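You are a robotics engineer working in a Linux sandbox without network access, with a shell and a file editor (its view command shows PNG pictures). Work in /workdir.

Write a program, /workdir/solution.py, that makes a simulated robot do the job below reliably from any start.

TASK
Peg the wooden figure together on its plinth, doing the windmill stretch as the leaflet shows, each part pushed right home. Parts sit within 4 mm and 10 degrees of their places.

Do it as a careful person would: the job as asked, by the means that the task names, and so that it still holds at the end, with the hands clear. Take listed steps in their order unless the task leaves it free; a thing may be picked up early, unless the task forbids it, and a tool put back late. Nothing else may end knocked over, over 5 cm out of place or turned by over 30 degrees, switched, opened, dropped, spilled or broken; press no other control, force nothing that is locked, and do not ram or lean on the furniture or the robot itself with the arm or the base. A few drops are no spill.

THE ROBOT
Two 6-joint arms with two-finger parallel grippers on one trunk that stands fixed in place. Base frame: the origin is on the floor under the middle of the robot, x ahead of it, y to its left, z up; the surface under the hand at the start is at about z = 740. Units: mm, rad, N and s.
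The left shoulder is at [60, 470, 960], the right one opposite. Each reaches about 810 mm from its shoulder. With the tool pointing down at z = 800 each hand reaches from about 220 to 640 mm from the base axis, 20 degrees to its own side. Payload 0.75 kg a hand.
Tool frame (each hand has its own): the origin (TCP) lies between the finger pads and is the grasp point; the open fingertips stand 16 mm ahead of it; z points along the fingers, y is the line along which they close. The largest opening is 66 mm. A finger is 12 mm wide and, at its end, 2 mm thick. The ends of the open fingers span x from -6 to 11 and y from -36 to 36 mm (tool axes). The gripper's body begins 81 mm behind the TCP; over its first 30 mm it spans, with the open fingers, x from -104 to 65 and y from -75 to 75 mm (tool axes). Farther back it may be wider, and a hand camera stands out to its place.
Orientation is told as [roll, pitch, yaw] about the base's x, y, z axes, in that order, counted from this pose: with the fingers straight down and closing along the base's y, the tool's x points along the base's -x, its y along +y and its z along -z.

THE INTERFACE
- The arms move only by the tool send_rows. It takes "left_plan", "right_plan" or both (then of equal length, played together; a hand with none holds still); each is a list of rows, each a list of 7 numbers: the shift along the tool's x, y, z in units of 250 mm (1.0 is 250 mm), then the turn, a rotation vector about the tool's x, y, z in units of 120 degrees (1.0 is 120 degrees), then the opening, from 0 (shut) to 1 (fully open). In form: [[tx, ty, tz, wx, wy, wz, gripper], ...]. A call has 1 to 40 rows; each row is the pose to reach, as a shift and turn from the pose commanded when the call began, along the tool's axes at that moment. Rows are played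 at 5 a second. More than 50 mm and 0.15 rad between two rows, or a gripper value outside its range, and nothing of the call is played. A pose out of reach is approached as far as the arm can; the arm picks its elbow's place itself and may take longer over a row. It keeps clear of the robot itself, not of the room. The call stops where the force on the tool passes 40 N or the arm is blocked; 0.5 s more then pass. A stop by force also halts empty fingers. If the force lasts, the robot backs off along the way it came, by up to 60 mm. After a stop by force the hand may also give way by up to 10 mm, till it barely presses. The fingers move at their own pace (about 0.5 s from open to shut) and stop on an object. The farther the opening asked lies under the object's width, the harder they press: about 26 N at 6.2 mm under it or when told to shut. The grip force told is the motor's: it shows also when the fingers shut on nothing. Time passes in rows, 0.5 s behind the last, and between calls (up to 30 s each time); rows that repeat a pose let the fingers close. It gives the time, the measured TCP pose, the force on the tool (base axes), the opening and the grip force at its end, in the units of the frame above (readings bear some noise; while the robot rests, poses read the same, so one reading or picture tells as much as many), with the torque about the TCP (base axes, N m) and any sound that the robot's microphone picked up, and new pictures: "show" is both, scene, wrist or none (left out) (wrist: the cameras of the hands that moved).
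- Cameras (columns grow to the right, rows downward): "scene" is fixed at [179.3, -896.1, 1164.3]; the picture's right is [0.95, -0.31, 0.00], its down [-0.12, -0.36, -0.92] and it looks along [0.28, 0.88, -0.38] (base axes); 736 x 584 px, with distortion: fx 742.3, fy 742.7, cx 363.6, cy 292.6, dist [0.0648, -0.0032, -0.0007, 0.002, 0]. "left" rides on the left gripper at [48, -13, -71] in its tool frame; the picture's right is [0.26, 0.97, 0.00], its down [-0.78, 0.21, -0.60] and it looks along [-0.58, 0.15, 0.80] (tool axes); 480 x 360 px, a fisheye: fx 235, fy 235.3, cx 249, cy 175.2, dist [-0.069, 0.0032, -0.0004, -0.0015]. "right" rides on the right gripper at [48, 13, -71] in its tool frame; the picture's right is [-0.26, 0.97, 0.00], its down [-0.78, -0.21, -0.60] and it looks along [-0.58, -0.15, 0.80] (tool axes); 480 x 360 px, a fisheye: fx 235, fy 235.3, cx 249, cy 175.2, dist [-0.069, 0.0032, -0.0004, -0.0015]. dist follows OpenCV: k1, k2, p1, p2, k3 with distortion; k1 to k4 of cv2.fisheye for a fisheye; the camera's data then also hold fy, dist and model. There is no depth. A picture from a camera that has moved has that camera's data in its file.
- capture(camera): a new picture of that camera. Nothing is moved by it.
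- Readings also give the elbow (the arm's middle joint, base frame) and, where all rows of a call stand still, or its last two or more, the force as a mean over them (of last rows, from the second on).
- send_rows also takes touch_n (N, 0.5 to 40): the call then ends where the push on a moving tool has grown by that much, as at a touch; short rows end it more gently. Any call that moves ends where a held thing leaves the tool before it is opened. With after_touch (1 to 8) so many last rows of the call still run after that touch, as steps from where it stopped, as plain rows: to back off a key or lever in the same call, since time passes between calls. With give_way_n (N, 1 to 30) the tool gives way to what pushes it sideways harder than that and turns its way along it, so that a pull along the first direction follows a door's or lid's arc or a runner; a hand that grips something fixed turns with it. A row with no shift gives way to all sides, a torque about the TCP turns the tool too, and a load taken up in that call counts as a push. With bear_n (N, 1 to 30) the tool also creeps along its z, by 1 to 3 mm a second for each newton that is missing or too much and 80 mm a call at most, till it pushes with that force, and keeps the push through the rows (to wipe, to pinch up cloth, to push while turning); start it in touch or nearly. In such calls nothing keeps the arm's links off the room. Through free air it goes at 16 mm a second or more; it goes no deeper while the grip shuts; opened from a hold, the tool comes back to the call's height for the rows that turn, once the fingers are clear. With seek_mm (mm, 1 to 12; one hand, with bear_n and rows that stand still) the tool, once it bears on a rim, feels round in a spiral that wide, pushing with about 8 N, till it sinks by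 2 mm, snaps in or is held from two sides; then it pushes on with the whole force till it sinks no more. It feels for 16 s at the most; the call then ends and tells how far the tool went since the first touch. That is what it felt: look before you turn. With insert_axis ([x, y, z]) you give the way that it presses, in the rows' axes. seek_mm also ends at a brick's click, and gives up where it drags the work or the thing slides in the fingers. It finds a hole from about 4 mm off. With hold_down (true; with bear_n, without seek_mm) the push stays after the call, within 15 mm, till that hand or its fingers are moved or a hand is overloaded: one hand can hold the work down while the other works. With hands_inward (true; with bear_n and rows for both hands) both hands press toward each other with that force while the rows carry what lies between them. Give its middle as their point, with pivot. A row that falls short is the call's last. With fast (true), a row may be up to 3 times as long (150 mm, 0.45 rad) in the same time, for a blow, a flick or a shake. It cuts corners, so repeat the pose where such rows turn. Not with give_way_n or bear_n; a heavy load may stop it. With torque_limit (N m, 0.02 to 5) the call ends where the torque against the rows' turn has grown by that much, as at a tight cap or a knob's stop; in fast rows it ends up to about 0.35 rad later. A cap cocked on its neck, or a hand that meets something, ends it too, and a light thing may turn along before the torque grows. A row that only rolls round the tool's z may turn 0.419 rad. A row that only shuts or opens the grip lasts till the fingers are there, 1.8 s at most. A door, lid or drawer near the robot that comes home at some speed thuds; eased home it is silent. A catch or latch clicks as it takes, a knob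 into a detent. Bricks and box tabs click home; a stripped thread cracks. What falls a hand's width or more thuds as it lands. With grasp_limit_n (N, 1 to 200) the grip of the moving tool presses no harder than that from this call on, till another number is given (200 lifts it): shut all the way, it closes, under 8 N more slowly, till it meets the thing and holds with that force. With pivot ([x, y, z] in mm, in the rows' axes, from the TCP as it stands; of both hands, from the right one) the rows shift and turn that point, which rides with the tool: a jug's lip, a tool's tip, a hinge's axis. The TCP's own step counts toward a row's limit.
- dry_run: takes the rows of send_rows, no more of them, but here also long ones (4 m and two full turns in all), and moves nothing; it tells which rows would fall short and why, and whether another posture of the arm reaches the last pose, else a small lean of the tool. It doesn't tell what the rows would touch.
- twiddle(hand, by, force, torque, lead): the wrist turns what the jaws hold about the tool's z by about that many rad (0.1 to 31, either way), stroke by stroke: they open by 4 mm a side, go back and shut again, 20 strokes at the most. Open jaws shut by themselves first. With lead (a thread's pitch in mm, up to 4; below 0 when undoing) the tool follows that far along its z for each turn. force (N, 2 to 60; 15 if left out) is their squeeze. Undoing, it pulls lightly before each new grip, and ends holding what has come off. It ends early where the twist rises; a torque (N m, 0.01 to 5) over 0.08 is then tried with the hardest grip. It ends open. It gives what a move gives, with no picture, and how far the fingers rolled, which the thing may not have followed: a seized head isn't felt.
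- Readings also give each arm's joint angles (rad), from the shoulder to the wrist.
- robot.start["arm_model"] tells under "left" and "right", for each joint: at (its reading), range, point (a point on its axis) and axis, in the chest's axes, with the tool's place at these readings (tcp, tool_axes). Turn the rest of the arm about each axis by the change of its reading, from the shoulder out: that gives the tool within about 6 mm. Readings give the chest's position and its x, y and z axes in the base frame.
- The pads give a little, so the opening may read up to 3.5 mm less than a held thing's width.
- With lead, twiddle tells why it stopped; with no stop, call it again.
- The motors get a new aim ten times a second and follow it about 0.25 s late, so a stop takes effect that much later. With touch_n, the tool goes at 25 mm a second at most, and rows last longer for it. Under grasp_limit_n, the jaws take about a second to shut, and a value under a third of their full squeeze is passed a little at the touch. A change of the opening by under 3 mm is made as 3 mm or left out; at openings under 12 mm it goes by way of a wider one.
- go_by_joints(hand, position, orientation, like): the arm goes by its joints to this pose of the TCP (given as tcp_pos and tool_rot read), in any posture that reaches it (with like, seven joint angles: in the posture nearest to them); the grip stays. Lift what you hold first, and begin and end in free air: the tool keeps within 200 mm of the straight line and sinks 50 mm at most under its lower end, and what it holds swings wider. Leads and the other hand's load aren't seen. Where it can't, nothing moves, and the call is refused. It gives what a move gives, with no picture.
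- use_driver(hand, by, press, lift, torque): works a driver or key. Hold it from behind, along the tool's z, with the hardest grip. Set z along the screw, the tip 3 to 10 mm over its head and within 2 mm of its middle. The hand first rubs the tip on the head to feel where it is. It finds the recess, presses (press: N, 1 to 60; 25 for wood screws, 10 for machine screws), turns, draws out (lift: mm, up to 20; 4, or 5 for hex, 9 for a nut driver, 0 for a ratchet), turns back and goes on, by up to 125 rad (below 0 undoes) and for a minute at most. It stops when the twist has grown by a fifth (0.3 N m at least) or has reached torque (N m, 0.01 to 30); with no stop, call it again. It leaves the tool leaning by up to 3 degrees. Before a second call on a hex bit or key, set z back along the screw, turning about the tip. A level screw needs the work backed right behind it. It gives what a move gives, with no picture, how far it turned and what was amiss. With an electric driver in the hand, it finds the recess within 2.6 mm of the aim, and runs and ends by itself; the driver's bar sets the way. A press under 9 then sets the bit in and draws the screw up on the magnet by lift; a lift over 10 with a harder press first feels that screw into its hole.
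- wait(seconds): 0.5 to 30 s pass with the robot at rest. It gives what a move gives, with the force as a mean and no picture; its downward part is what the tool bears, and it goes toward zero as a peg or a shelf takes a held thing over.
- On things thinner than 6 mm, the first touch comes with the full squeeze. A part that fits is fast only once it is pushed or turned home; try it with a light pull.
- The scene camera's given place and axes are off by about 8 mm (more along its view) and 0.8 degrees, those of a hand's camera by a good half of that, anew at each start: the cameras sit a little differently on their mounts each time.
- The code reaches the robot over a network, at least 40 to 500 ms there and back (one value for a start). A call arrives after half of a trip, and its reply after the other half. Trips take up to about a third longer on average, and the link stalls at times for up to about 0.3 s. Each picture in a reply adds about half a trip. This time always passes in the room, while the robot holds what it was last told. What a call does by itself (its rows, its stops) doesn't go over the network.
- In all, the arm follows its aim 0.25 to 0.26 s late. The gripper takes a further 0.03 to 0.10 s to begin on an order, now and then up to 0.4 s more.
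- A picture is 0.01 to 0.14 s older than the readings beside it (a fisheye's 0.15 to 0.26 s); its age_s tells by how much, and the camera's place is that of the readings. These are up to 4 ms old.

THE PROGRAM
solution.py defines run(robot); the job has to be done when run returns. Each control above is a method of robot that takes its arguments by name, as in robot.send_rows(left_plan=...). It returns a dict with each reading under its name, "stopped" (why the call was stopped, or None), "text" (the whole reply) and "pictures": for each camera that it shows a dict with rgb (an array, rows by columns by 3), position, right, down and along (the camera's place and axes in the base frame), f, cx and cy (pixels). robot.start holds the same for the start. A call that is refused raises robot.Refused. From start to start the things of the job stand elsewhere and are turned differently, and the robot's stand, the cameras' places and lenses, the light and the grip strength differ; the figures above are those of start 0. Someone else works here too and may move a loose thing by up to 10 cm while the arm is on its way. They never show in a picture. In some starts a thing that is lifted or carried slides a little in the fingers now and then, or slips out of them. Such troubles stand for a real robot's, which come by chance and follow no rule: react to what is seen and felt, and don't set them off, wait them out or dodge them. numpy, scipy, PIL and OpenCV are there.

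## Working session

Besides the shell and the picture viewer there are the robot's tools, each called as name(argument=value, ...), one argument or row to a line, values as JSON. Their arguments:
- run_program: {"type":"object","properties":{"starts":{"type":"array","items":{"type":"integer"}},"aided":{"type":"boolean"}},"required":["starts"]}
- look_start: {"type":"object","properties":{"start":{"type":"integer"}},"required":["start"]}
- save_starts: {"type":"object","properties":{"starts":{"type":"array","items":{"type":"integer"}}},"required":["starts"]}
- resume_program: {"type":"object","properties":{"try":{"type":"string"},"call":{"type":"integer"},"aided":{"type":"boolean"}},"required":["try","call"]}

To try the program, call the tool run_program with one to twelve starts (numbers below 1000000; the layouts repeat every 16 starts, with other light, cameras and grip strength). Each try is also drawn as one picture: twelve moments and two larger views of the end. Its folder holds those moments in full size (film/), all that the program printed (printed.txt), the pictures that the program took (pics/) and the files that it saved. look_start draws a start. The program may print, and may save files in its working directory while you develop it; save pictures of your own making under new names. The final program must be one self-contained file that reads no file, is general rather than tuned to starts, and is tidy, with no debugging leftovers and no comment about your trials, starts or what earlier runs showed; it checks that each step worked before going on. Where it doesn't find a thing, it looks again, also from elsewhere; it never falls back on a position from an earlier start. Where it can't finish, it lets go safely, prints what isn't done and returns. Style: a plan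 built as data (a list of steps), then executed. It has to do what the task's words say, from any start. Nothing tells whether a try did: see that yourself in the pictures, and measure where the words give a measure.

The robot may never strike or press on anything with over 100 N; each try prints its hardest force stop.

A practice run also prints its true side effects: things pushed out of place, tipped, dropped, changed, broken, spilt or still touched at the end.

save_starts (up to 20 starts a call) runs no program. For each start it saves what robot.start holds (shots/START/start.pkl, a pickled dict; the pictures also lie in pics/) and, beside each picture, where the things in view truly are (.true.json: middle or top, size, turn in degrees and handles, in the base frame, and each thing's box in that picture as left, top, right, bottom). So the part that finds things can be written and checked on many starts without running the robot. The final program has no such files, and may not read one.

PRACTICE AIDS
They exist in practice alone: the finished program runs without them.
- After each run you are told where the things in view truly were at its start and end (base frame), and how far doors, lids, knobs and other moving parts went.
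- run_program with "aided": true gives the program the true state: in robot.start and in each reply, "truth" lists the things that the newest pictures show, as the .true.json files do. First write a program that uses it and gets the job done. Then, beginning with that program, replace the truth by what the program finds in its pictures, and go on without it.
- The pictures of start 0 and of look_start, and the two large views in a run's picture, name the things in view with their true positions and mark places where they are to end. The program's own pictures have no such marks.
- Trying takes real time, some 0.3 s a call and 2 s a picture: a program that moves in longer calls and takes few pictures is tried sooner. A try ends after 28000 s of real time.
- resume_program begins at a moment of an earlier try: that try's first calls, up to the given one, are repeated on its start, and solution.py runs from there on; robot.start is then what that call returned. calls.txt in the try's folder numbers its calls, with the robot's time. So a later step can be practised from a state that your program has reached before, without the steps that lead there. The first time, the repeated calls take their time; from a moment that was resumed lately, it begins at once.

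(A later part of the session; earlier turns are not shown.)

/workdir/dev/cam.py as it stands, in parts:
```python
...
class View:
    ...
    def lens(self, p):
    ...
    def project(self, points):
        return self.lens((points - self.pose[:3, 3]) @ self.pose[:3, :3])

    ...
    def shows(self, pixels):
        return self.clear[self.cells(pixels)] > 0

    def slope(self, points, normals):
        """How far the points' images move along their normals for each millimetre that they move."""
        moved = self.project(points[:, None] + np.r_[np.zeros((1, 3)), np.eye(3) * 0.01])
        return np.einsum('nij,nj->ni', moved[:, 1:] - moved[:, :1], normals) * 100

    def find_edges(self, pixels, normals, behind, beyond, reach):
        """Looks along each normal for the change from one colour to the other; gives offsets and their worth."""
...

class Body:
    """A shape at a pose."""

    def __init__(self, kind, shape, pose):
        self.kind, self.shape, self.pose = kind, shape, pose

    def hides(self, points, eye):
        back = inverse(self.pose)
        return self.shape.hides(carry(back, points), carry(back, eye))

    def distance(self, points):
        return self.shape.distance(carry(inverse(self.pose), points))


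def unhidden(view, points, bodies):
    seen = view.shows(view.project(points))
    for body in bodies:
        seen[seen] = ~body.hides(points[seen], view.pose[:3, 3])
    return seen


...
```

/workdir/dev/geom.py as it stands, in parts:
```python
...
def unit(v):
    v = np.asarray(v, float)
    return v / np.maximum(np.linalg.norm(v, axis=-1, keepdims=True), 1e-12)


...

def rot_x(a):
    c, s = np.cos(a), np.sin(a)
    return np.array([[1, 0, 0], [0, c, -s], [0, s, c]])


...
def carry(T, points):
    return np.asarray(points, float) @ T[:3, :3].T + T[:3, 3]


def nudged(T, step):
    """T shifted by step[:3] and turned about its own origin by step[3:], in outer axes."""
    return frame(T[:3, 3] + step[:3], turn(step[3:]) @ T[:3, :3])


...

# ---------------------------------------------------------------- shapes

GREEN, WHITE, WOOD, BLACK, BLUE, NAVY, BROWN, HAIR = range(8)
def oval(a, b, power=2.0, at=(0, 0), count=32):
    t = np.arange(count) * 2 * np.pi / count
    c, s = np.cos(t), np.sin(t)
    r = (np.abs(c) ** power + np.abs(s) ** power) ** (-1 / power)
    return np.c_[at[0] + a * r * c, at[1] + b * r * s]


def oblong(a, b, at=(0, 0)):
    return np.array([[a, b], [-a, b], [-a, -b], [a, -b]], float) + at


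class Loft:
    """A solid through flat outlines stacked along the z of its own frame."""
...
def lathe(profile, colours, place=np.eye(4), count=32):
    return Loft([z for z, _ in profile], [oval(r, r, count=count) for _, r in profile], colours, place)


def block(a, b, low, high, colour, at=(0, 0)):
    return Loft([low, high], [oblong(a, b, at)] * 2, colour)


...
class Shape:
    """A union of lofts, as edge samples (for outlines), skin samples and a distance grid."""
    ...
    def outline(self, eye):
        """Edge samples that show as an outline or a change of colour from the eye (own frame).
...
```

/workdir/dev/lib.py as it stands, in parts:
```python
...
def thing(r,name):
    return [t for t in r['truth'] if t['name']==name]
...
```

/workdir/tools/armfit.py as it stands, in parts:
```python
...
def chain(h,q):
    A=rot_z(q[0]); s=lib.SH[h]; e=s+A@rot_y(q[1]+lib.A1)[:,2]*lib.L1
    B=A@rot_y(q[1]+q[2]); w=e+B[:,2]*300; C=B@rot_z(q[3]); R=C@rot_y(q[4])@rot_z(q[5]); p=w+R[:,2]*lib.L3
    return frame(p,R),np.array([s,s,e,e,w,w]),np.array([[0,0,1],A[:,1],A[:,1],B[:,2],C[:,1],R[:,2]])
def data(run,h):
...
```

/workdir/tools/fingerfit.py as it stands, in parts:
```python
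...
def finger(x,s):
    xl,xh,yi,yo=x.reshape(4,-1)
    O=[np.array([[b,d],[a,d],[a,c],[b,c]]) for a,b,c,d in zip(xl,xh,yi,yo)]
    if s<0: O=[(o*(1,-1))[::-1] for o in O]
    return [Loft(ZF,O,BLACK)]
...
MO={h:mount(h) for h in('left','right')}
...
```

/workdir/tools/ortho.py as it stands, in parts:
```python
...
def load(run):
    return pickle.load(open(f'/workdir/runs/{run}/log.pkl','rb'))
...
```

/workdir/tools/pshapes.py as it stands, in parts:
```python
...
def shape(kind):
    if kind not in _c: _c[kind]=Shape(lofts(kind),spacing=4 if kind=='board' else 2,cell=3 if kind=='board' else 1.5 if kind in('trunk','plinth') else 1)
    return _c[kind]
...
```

View /workdir/view/a.png

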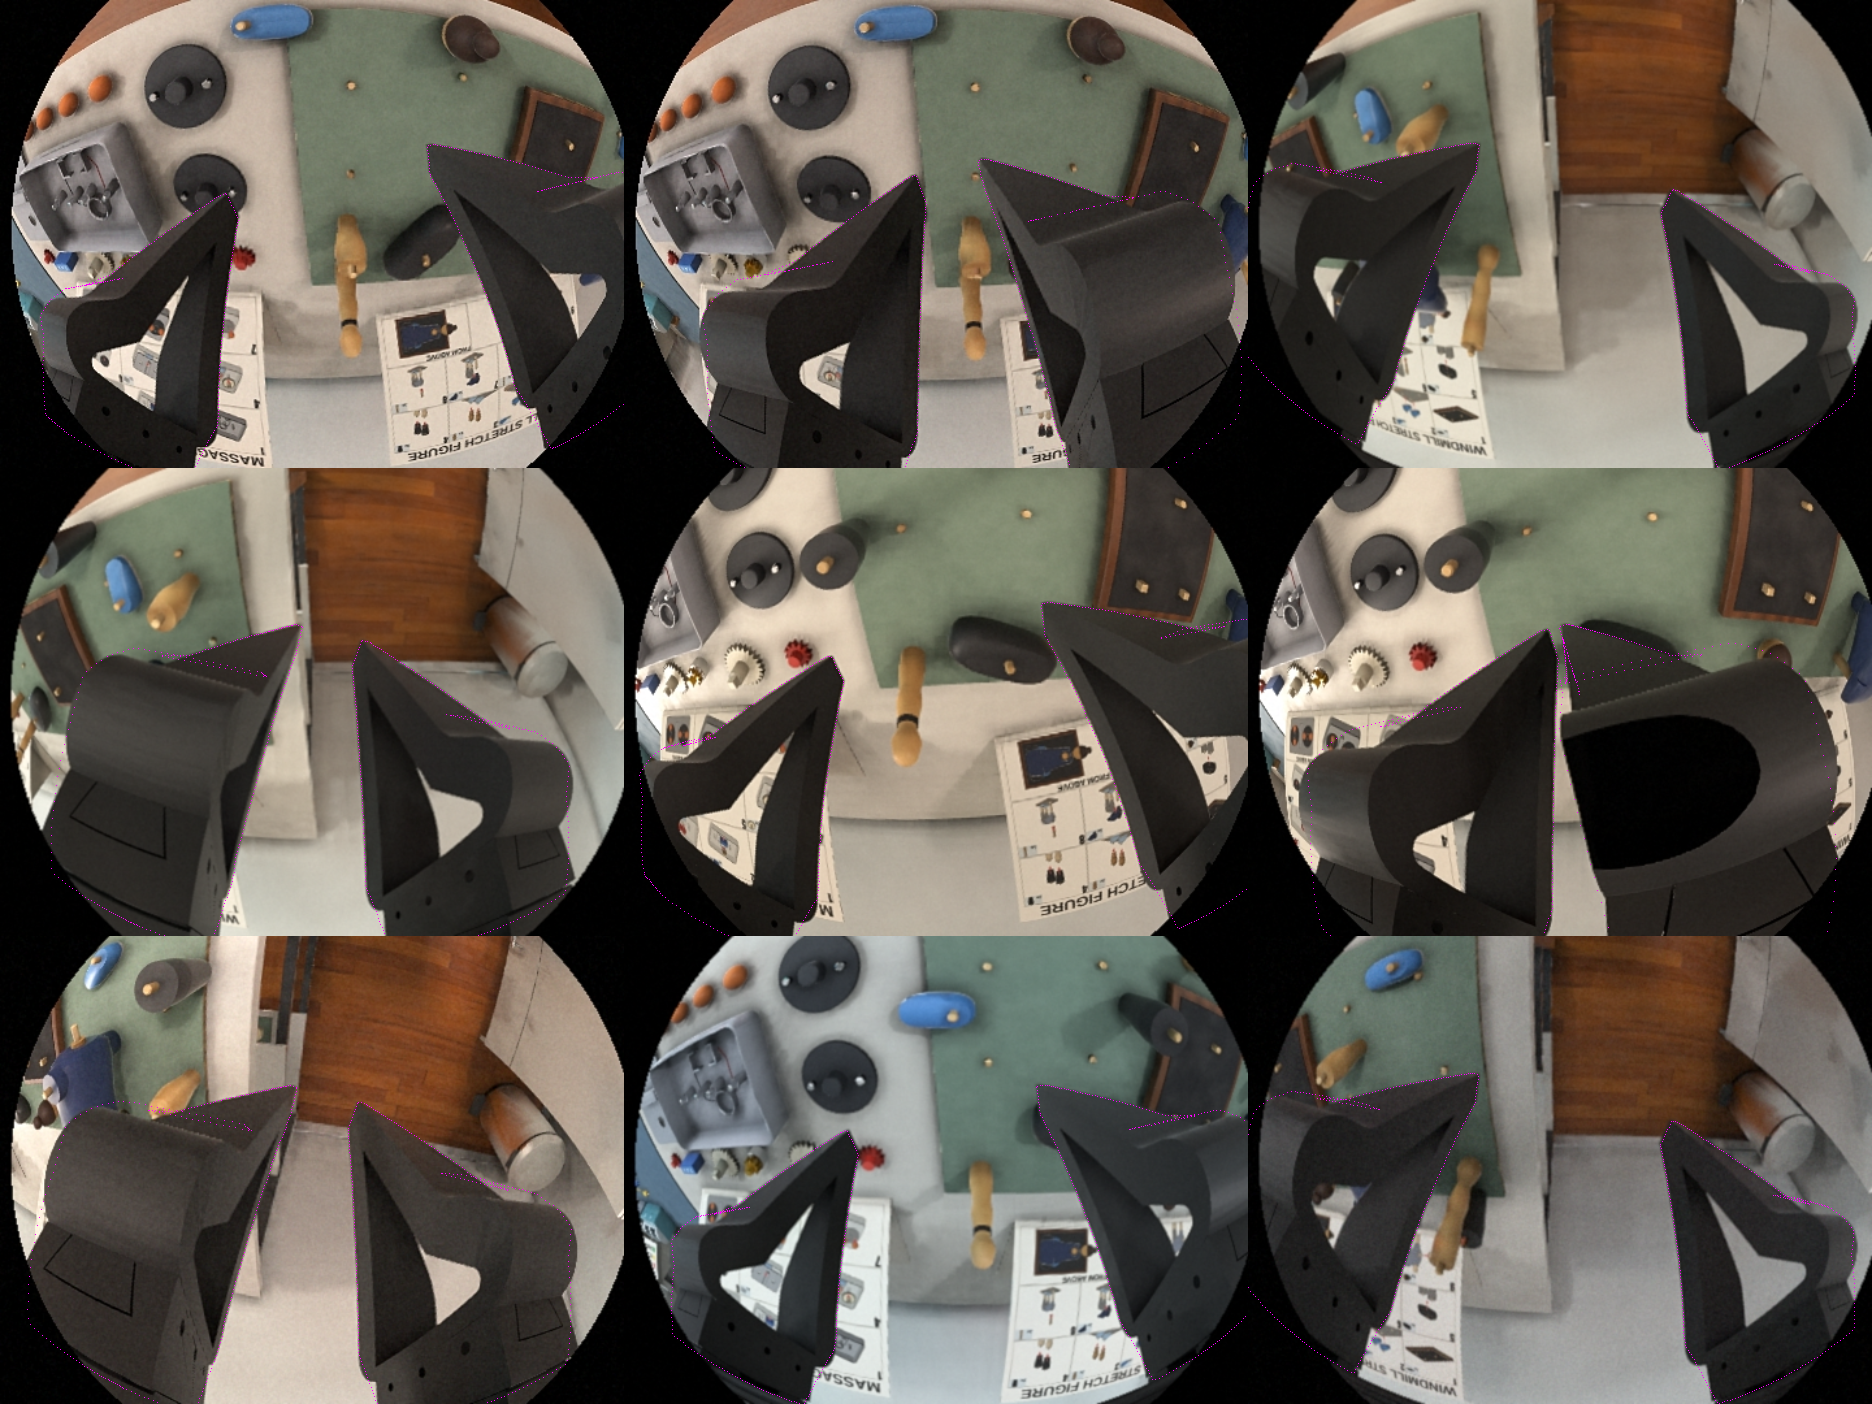

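```bash
cd /workdir/tools && cat > armfit2.py <<'E'
from armfit import *
from fingerfit import MO
ZF,xf,mo=pickle.load(open('finger.pkl','rb'))
# linear model: columns = twists acting on the camera
def cols(h,d,C):
    T,pt,ax=chain(h,d['q']); c=C[:3,3]; q=d['q']
    rot=lambda a,p:np.r_[np.cross(a,c-p),a]; tr=lambda a:np.r_[a,0,0,0]
    J=[rot(a,p) for a,p in zip(ax,pt)]
    g=lambda cc,m,n:np.r_[np.einsum('ij,ij->i',ax[:n],np.cross(cc-pt[:n],[0,0,-m*1e-3])),np.zeros(6-n)]
    tau=g(carry(T,[0,0,-110]),8,6)+g((pt[2]+pt[4])/2,7,3)+g((pt[1]+pt[2])/2,8,2)
    E=np.eye(3)
    return dict(joint=(J,[.02,.02,.02,.05,.05,.05]),base=([tr(e) for e in E],[6]*3),tilt=([rot(e,pt[0]) for e in E[:2]],[.01]*2),
      length=([tr(unit(pt[2]-pt[1])),tr(ax[3]),tr(ax[5])],[3]*3),grav=([j*t for j,t in zip(J,tau)][1:5],[.01,.01,.03,.03]),
      gain=([j*(a-b) for j,a,b in zip(J,q,[0,.3,1.5,0,.8,0])],[.02]*6),
      back=([j*s for j,s in zip(J,np.clip((d['qc']-q)/.004,-1,1) if d['qc'] is not None else np.zeros(6))],[.005]*6),
      dirn=([j*s for j,s in zip(J,np.sign(q-d['qp']))],[.005]*6),
      side=([j*s for j,s in zip(J,np.tanh(tau/.05))][1:],[.01]*5),
      mount=([tr(e) for e in T[:3,:3].T]+[rot(e,c) for e in T[:3,:3].T],[.7]*3+[.004]*3),
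      skew=([rot(np.cross(ax[0],ax[1]),pt[0]),rot(unit(pt[2]-pt[1]),pt[1]),rot(ax[3],pt[2]),rot(np.cross(ax[3],ax[4]),pt[4]),rot(np.cross(ax[4],ax[5]),pt[4])],[.01]*5))
N=np.array([.5]*3+[.0015]*3)
sets={}
for runs in (['004_start1','005_start1'],['004_start2','005_start2'],['004_start10'],['005_start14'],['005_start15']):
    for h in('left','right'):
        D=sum([data(r,h) for r in runs],[])
        if len(D)<20: continue
        M=mo['008_'+runs[0][4:],h]; sets[runs[0][4:],h]=(D,M)
base=['joint','mount','base','tilt']
for name,use in [('joint',base[:2]),('+base',base[:3]),('+tilt',base)]+[(k,base+[k]) for k in('length','grav','gain','back','dirn','side','skew')]+[('all',base+['length','grav','gain','back','side','skew'])]:
    out=[]
    for (s,h),(D,M) in sets.items():
        dq=np.zeros(6)
        for it in range(3):
            A=[];y=[]
            for d in D:
                d2=dict(d,q=d['q']+dq,qc=None if d['qc'] is None else d['qc']+dq,qp=d['qp']+dq); C=chain(h,d2['q'])[0]@M; c=cols(h,d2,C)
                A.append(np.array(sum([list(c[k][0]) for k in use],[])).T); y.append(gap(d['T'],C)+A[-1][:,:6]@dq); sg=np.array(sum([c[k][1] for k in use],[]))
            A=np.array(A)/N[:,None];y=np.array(y)/N; w=np.ones(len(A))
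            for _ in range(3):
                H=np.einsum('nij,nik,n->jk',A,A,w)+np.diag(1/sg**2); x=np.linalg.solve(H,np.einsum('nij,ni,n->j',A,y,w)); r=y-A@x; w=1/(1+(r**2).sum(1)/40)
            dq=x[:6]
        K=np.linalg.inv(H); loo=np.array([np.linalg.solve(np.eye(6)-ww*a@K@a.T,e) for a,e,ww in zip(A,r,w)])*N
        out.append('%.2f/%.2f'%(np.median(np.linalg.norm(loo[:,:3],axis=1)),57*np.median(np.linalg.norm(loo[:,3:],axis=1))))
        if name in sys.argv[1:]: print('    ',s,h,x[12:]/sg[12:])
    print('%-8s'%name,*out)
E
python3 armfit2.py +tilt
```

```text
joint    0.98/0.16 0.91/0.13 1.89/0.23 4.08/0.40 2.53/0.30 3.05/0.41 1.20/0.20 1.84/0.22
+base    0.94/0.15 1.06/0.13 1.43/0.24 1.55/0.24 1.85/0.29 3.04/0.41 1.01/0.20 1.06/0.19
     start1 left [ 0.02 -0.14  0.    0.43  0.05]
     start1 right [ 0.08  0.15  0.06 -0.23  0.41]
     start2 left [-0.26  0.45 -0.36 -0.4  -0.93]
     start2 right [-1.96  0.19  0.18 -0.1   0.48]
     start10 left [ 0.79 -0.17 -0.18 -0.46 -0.73]
     start10 right [-0.03 -0.06  0.34  0.86 -0.92]
     start14 right [-0.5  -0.13  0.06 -0.03  0.99]
     start15 right [ 0.32  0.7   0.11 -0.73 -0.14]
+tilt    0.86/0.15 1.09/0.16 1.34/0.24 1.49/0.23 2.23/0.28 3.03/0.40 0.86/0.19 0.71/0.14
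length   0.79/0.15 0.95/0.16 1.23/0.24 1.22/0.23 2.05/0.29 2.83/0.40 0.84/0.19 0.62/0.14
grav     0.89/0.16 1.09/0.16 1.31/0.24 1.20/0.25 2.24/0.28 2.88/0.38 0.79/0.17 0.69/0.13
gain     0.88/0.13 0.94/0.17 1.34/0.22 1.10/0.24 2.23/0.29 2.60/0.47 0.87/0.19 0.63/0.14
back     0.89/0.18 1.08/0.16 1.33/0.23 1.36/0.23 2.11/0.31 2.89/0.43 1.00/0.19 0.72/0.13
dirn     0.88/0.14 1.15/0.15 1.38/0.24 1.25/0.24 2.21/0.32 2.89/0.42 0.91/0.18 0.59/0.14
side     0.82/0.14 1.12/0.14 1.32/0.24 1.48/0.23 2.22/0.29 2.96/0.41 0.83/0.18 0.72/0.14
skew     0.88/0.16 1.02/0.16 1.33/0.24 1.48/0.21 1.79/0.34 3.00/0.40 0.88/0.19 0.78/0.12
all      0.98/0.14 0.92/0.18 1.29/0.20 1.38/0.24 1.72/0.36 3.01/0.39 1.01/0.21 0.56/0.15
```

```bash
cd /workdir
python3 - <<'E'
import re
s=open('dev/geom.py').read()
a=s.index('def rot_x'); b=s.index('def nudged')
s=s[:a]+'''def spun(angle, i, j):
    """The rotations by these angles that take axis i toward axis j."""
    R = np.zeros(np.shape(angle) + (3, 3))
    R[..., 3 - i - j, 3 - i - j] = 1
    R[..., i, i] = R[..., j, j] = np.cos(angle)
    R[..., j, i], R[..., i, j] = np.sin(angle), -np.sin(angle)
    return R


def rot_x(angle):
    return spun(angle, 1, 2)


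def rot_y(angle):
    return spun(angle, 2, 0)


def rot_z(angle):
    return spun(angle, 0, 1)


def frame(p=(0, 0, 0), R=np.eye(3)):
    T = np.zeros(np.broadcast_shapes(np.shape(p)[:-1], np.shape(R)[:-2]) + (4, 4))
    T[..., :3, :3], T[..., :3, 3], T[..., 3, 3] = R, p, 1
    return T


def inverse(T):
    return np.linalg.inv(T)


def carry(T, points):
    """The points, given in frame T, in outer axes; a stack of frames gives a stack of sets of points."""
    moved = np.asarray(points, float) @ np.swapaxes(T[..., :3, :3], -1, -2)
    return moved + (T[..., None, :3, 3] if moved.ndim > T.ndim - 1 else T[..., :3, 3])


def shifted(T, shift):
    return frame(T[..., :3, 3] + shift, T[..., :3, :3])


'''+s[b:]
s=s.replace('''# ---------------------------------------------------------------- shapes
''','''def lever(arm):
    """Turns the nudge of a frame into the nudge of another that rides on it this far away."""
    A = np.eye(6)
    A[:3, 3:] = np.cross(np.eye(3), arm).T
    return A


# ---------------------------------------------------------------- shapes
''')
open('dev/geom.py','w').write(s)
E
cat > dev/kit.py <<'E'
from cam import *

# ---------------------------------------------------------------- the kit and the hands, as shapes

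# A part's frame lies in the mouth of its hole (between the two of the hip block), with z up the hole.
PEG_LENGTH = 11
BOARD_THICKNESS = 9
BOARD_MIDDLE, BOARD_HALF = np.array([25, 0]), np.array([170, 300])
STUBS = [(15, 260), (15, -250), (5, -150), (-75, 150), (-75, -250), (-85, 245), (-90, -150),
         (140, 265), (150, -255), (50, 175), (140, -112), (140, -178)]
ALONG_X = frame(R=np.array([[0, 0, 1], [1, 0, 0], [0, 1, 0.0]]))


def peg(z, at=(0, 0)):
    return lathe([(z, 3.9), (z + 10.1, 3.9), (z + 10.9, 3.1)], WOOD, frame([*at, 0]), 16)


def limb(levels, radii, colours):
    return lathe(list(zip(levels, radii)), colours)


def board_lofts():
    slab = Loft([-BOARD_THICKNESS, -0.8, 0], [oblong(*BOARD_HALF, BOARD_MIDDLE)] * 3, [BROWN, GREEN])
    post = lathe([(0, 8.7), (60.5, 8.7)], WOOD, frame([150, 175, 0]), 16)
    stubs = [(*at, 0) for at in STUBS] + [(150, 175, 60.5)]
    return [slab, post] + [lathe([(0, 3.3), (6.4, 3.3)], WOOD, frame(at), 12) for at in stubs]


def plinth_lofts():
    squares = [block(3.9, 3.9, 18, 29, WOOD, (55, y)) for y in (33, -33)]
    return [block(95, 75, 0, 15.3, BROWN), block(85, 65, 15.3, 18.1, BLACK), peg(18, (-45, 0))] + squares


def shoe_lofts():
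    sole, ankle = oval(31.1, 15, 2.7, (-14, 0)), oval(12.2, 11.5, 2.7, (0.5, 0))
    return [Loft([0, 4.2, 12.6, 24], [sole, sole, sole, ankle], [WHITE, BLUE, BLUE]), peg(24)]


def hip_lofts():
    halves = [(21.9, 53.9), (22.1, 54.9), (22.6, 55.5), (22.9, 54.6), (21.4, 50.7), (20.1, 44.3)]
    return [Loft([0, 4, 12, 22, 30, 34.3], [oval(a, b, 3.2, count=48) for a, b in halves], BLACK), peg(34)]


def trunk_lofts():
    def body(sections, power):
        outlines = [oval(half, (top - low) / 2, power, (0, (top + low) / 2), 48) for _, half, low, top in sections]
        return Loft([section[0] for section in sections], outlines, NAVY, ALONG_X)

    chest = body([(-22.6, 9.5, 44.4, 71.3), (-18, 21.8, 22.8, 90.7), (-6, 25, 17, 95.9), (10, 25.4, 18.6, 97.7),
                  (30, 27.5, 24.5, 95.8), (50, 30.3, 30.1, 93.8), (73.8, 39.9, 40.4, 93)], 3.3)
    seat = body([(73, 40.7, 60.1, 90.8), (85, 41.4, 60.4, 90.8), (100, 40.9, 60.2, 88.1), (110, 38.5, 60.4, 84.2),
                 (118, 35.3, 60.4, 79.8), (124.9, 25.3, 60.4, 68.3)], 4.3)
    neck = ALONG_X @ frame([0, 57.4, 0])
    return [chest, seat, limb([0, 20, 87, 106.2], [15.5, 17, 18.3, 15.8], NAVY), peg(106),
            lathe([(-28.8, 7.7), (-22, 7.7)], WOOD, neck, 16), lathe([(-44.8, 4), (-28.8, 4)], WOOD, neck, 16)]


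def finger_lofts(side):
    sections = [(-70, -18.8, 17.3, 9.5, 24.8), (-52, -23.3, 22.8, 6.8, 27.6), (-48, -25.3, 26.5, 6.5, 27.3),
                (-43, -25.1, 26.3, 6.6, 26.1), (-38, -22.6, 24.8, 5.9, 24.7), (-33, -20.6, 20.9, 5.3, 23),
                (-25, -17.2, 16.6, 4.3, 21.2), (-10, -12.2, 13.5, 2.9, 14.8), (3, -7.2, 11, 1.5, 8.7),
                (16, -1.6, 8.8, -0.4, 2.1)]
    outlines = [oblong((x1 - x0) / 2, (y1 - y0) / 2, ((x0 + x1) / 2, side * (y0 + y1) / 2))
                for _, x0, x1, y0, y1 in sections]
    return [Loft([section[0] for section in sections], outlines, BLACK)]


SHAPES = {
    'board': Shape(board_lofts(), 4, 3),
    'plinth': Shape(plinth_lofts(), 2, 1.5),
    'shoe': Shape(shoe_lofts()),
    'shin': Shape([limb([0, 12, 28, 44, 56, 66.2], [10.3, 10.4, 13, 15.6, 14.5, 13.4], WOOD), peg(66)]),
    'thigh': Shape([limb([0, 12, 26, 42, 58, 70.2], [13.9, 15.2, 17, 19.1, 20.3, 20.2], BLACK), peg(70)]),
    'hip block': Shape(hip_lofts()),
    'pegged arm': Shape([limb([0, 4, 12, 20, 28, 34, 46, 58, 68, 78, 88, 100, 114, 126, 134.3],
                              [13.1, 14.2, 14, 12.2, 8.7, 8, 9.3, 11, 11.1, 9.7, 10.2, 11.7, 12.8, 12.4, 12.3],
                              WOOD), peg(134)]),
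    'trunk': Shape(trunk_lofts(), 2, 1.5),
    'wristband arm': Shape([limb([0, 10, 24, 38, 50, 62, 76, 86.6, 92.6, 95, 101, 107, 114, 121, 126, 128],
                                 [11.9, 12.4, 12.6, 11.1, 9.6, 11, 10, 8.8, 8, 7.6, 9.5, 11.8, 11.3, 9.7, 6.5, 3.6],
                                 [WOOD] * 7 + [BLACK] + [WOOD] * 7)]),
    'head': Shape([limb([0, 4, 10, 16, 24, 28, 34, 40, 45, 52, 57, 60, 62],
                        [7.7, 13.7, 18.1, 20.5, 21.3, 20.8, 19.5, 16.7, 12.1, 10.2, 9.9, 7.8, 4.1],
                        [WOOD] * 4 + [HAIR] * 8)]),
    'finger +': Shape(finger_lofts(1)),
    'finger -': Shape(finger_lofts(-1)),
}
ROUND = {'shin', 'thigh', 'pegged arm', 'wristband arm', 'head'}
E
cat > dev/belief.py <<'E'
from kit import *

# ---------------------------------------------------------------- what is known, and how well


def doubt(mm, rad):
    return np.r_[np.broadcast_to(mm, 3), np.broadcast_to(rad, 3)].astype(float)


class Belief:
    """One joint Gaussian over the errors of the arms, the cameras and the things."""

    def __init__(self):
        self.covariance, self.members = np.zeros((0, 0)), []

    def enrol(self, member, deviations):
        start = len(self.covariance)
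        self.covariance = np.pad(self.covariance, (0, len(deviations)))
        self.members.append(member)
        slots = slice(start, len(self.covariance))
        self.fade(slots, 0, deviations)
        return slots

    def fade(self, slots, share, deviations):
        """Keeps a share of what is known of these errors, and adds new ones."""
        self.covariance[slots] *= share
        self.covariance[:, slots] *= share
        self.covariance[slots, slots] += np.diag(np.square(deviations) + 1e-10)

    def link(self, view, thing):
        """How the errors nudge a thing against the camera of a view."""
        return thing.jacobian() - lever(thing.pose[:3, 3] - view.pose[:3, 3]) @ view.camera.jacobian()

    def absorb(self, views, things, blockers, reach=24):
        """Fits everything to the edges that the views show of the things; gives the last traces."""
        prior, moved = np.linalg.inv(self.covariance), np.zeros(len(self.covariance))
        pairs = [(view, thing, self.link(view, thing)) for view in views for thing in things if view.covers(thing)]
        traces, information = [], prior
        for round_number in range(8):
            traces = [Trace(view, thing, blockers, link @ self.covariance @ link.T, reach) for view, thing, link in pairs]
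            for sharpness in (0.8, 0.5, 0.35, 0.25):
                information, gradient = prior.copy(), prior @ moved
                for trace, (_, _, link) in zip(traces, pairs):
                    weight, pull = trace.evidence(sharpness)
                    information += link.T @ weight @ link
                    gradient += link.T @ pull
                step = -np.linalg.solve(information, gradient)
                moved += step
                for member in self.members:
                    member.correct(step[member.slots])
                for view in views:
                    view.pose = view.camera.pose
            widest = max([trace.reach for trace in traces], default=0)
            if widest <= 3 and round_number:
                break
            reach = max(3, int(widest * 0.62))
        covariance = np.linalg.inv(information)
        self.covariance = (covariance + covariance.T) / 2
        return traces


class Thing:
    """A frame, with or without a shape, at an uncertain place on its carrier (the room if None)."""

    def __init__(self, belief, kind, place, deviations=None, carrier=None):
        self.belief, self.kind, self.shape = belief, kind, SHAPES.get(kind)
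        self.place, self.carrier = place, carrier
        self.slots = None if deviations is None else belief.enrol(self, deviations)

    @property
    def pose(self):
        return self.place if self.carrier is None else self.carrier.pose @ self.place

    def put(self, carrier, pose, deviations):
        """Forgets what was known: the thing is about at this pose, and rides on this carrier from now on."""
        self.carrier, self.place = carrier, inverse(carrier.pose) @ pose
        self.belief.fade(self.slots, 0, deviations)

    def loosen(self, deviations):
        self.belief.fade(self.slots, 1, deviations)

    def correct(self, step):
        self.place = nudged(self.place, step)

    def jacobian(self):
        outer, J = np.eye(4), np.zeros((6, len(self.belief.covariance)))
        if self.carrier is not None:
            outer = self.carrier.pose
            J = lever(outer[:3, :3] @ self.place[:3, 3]) @ self.carrier.jacobian()
        if self.slots is not None:
            J[:, self.slots] = np.kron(np.eye(2), outer[:3, :3])
        return J

    def hides(self, points, eye):
        back = inverse(self.pose)
        return self.shape.hides(carry(back, points), carry(back, eye))

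    def distance(self, points):
        return self.shape.distance(carry(inverse(self.pose), points))

    @property
    def middle(self):
        return carry(self.pose, self.shape.centre)
E
python3 - <<'E'
s=open('/workdir/dev/cam.py').read()
a=s.index('class Body:')
s=s[:a]+'''def unhidden(view, points, blockers):
    """Which of the points the view has in plain sight."""
    eye = view.pose[:3, 3]
    seen = np.flatnonzero(view.shows(view.project(points)))
    for blocker in blockers:
        ray, middle = points[seen] - eye, blocker.middle - eye
        along = np.clip(ray @ middle / np.square(ray).sum(1), 0, 1)
        near = np.flatnonzero(np.square(ray * along[:, None] - middle).sum(1) < blocker.shape.radius ** 2)
        if len(near):
            seen = np.delete(seen, near[blocker.hides(points[seen[near]], eye)])
    return seen


class Trace:
    """Where a picture shows the edges of a thing, searched as far from their place as the covariance allows."""

    FLAWS = np.diag(np.square([0.15, 0.15, 0.15, 0.002, 0.002, 0.002]))

    def __init__(self, view, thing, blockers, covariance, reach):
        self.view, self.thing = view, thing
        eye, pose = view.pose[:3, 3], thing.pose
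        index, across, behind, beyond = thing.shape.outline(carry(inverse(pose), eye))
        points, across = carry(pose, thing.shape.points[index]), across @ pose[:3, :3].T
        pixels = view.project(points)
        keep = unhidden(view, points, blockers)
        keep = keep[np.unique(np.floor(pixels[keep] / 3) @ (1, 4096) + 0.1 * behind[keep], return_index=True)[1]]
        points, across, pixels = points[keep], across[keep], pixels[keep]
        along = view.project(points + 0.1 * np.cross(across, unit(eye - points))) - pixels
        normals = unit(along[:, ::-1] * (1, -1))
        self.normals = normals * np.sign(((view.project(points + 0.1 * across) - pixels) * normals).sum(1))[:, None]
        slope = view.slope(points, self.normals)
        self.slopes = np.c_[slope, np.cross(points - pose[:3, 3], slope)]
        self.points, self.found, self.worth, self.reach = thing.shape.points[index[keep]], pixels, np.zeros(0), 0
        if len(keep):
            scatter = np.sqrt(np.abs(((self.slopes @ covariance) * self.slopes).sum(1)))
            self.reach = int(np.clip(2.5 * np.percentile(scatter, 80), 3, reach))
            offset, self.worth = view.find_edges(pixels, self.normals, behind[keep], beyond[keep], self.reach)
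            self.found = pixels + self.normals * offset[:, None]

    def misses(self):
        return ((self.view.project(carry(self.thing.pose, self.points)) - self.found) * self.normals).sum(1)

    def matches(self):
        """How many of the edge points were found where they should be."""
        return int(((np.abs(self.misses()) < 1.3) & (self.worth > 0.2)).sum())

    def evidence(self, sharpness):
        """Weight matrix and gradient of the misses against a nudge of the thing, allowing for blur and model flaws."""
        miss = self.misses()
        weight = self.worth / (1 + (miss / max(0.9, sharpness * self.reach)) ** 2) ** 2 / (1 + self.reach ** 2 / 4)
        weighted = self.slopes * weight[:, None]
        swell, softness = weighted.sum(0), weight.sum() + 0.4 ** -2
        information = weighted.T @ self.slopes - np.outer(swell, swell) / softness
        gradient = weighted.T @ miss - swell * (weight @ miss) / softness
        damping = np.linalg.inv(np.eye(6) + information @ self.FLAWS)
        return damping @ information, damping @ gradient
'''
s=s.replace('''    def slope(self, points, normals):''','''    def covers(self, thing):
        """Whether the thing may lie within the picture's cone."""
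        way = thing.middle - self.pose[:3, 3]
        far = np.linalg.norm(way)
        if far < thing.shape.radius:
            return True
        return np.arccos(way @ self.pose[:3, 2] / far) - np.arcsin(thing.shape.radius / far) < 1.0

    def mask(self, points, margin):
        """Takes the hull of these points' images out of the picture."""
        hull = cv2.convexHull(np.rint(self.project(points)).astype(np.int32))
        cv2.fillConvexPoly(self.clear, hull, 0)
        cv2.polylines(self.clear, [hull], True, 0, 2 * margin + 1)

    def mask_balls(self, balls):
        for centre, radius in zip((balls[:, :3] - self.pose[:3, 3]) @ self.pose[:3, :3], balls[:, 3]):
            far = np.linalg.norm(centre)
            if centre[2] > 0.3 * far > 0.3 * radius:
                size = 1.15 * self.focal[0] * np.arcsin(radius / far) + 2
                cv2.circle(self.clear, tuple(np.rint(self.lens(centre)).astype(int).tolist()), int(size), 0, -1)

    def slope(self, points, normals):''')
open('/workdir/dev/cam.py','w').write(s)
E
mkdir -p old && cp -r tools old/tools_v1 2>/dev/null; echo ok
```

```text
ok
```

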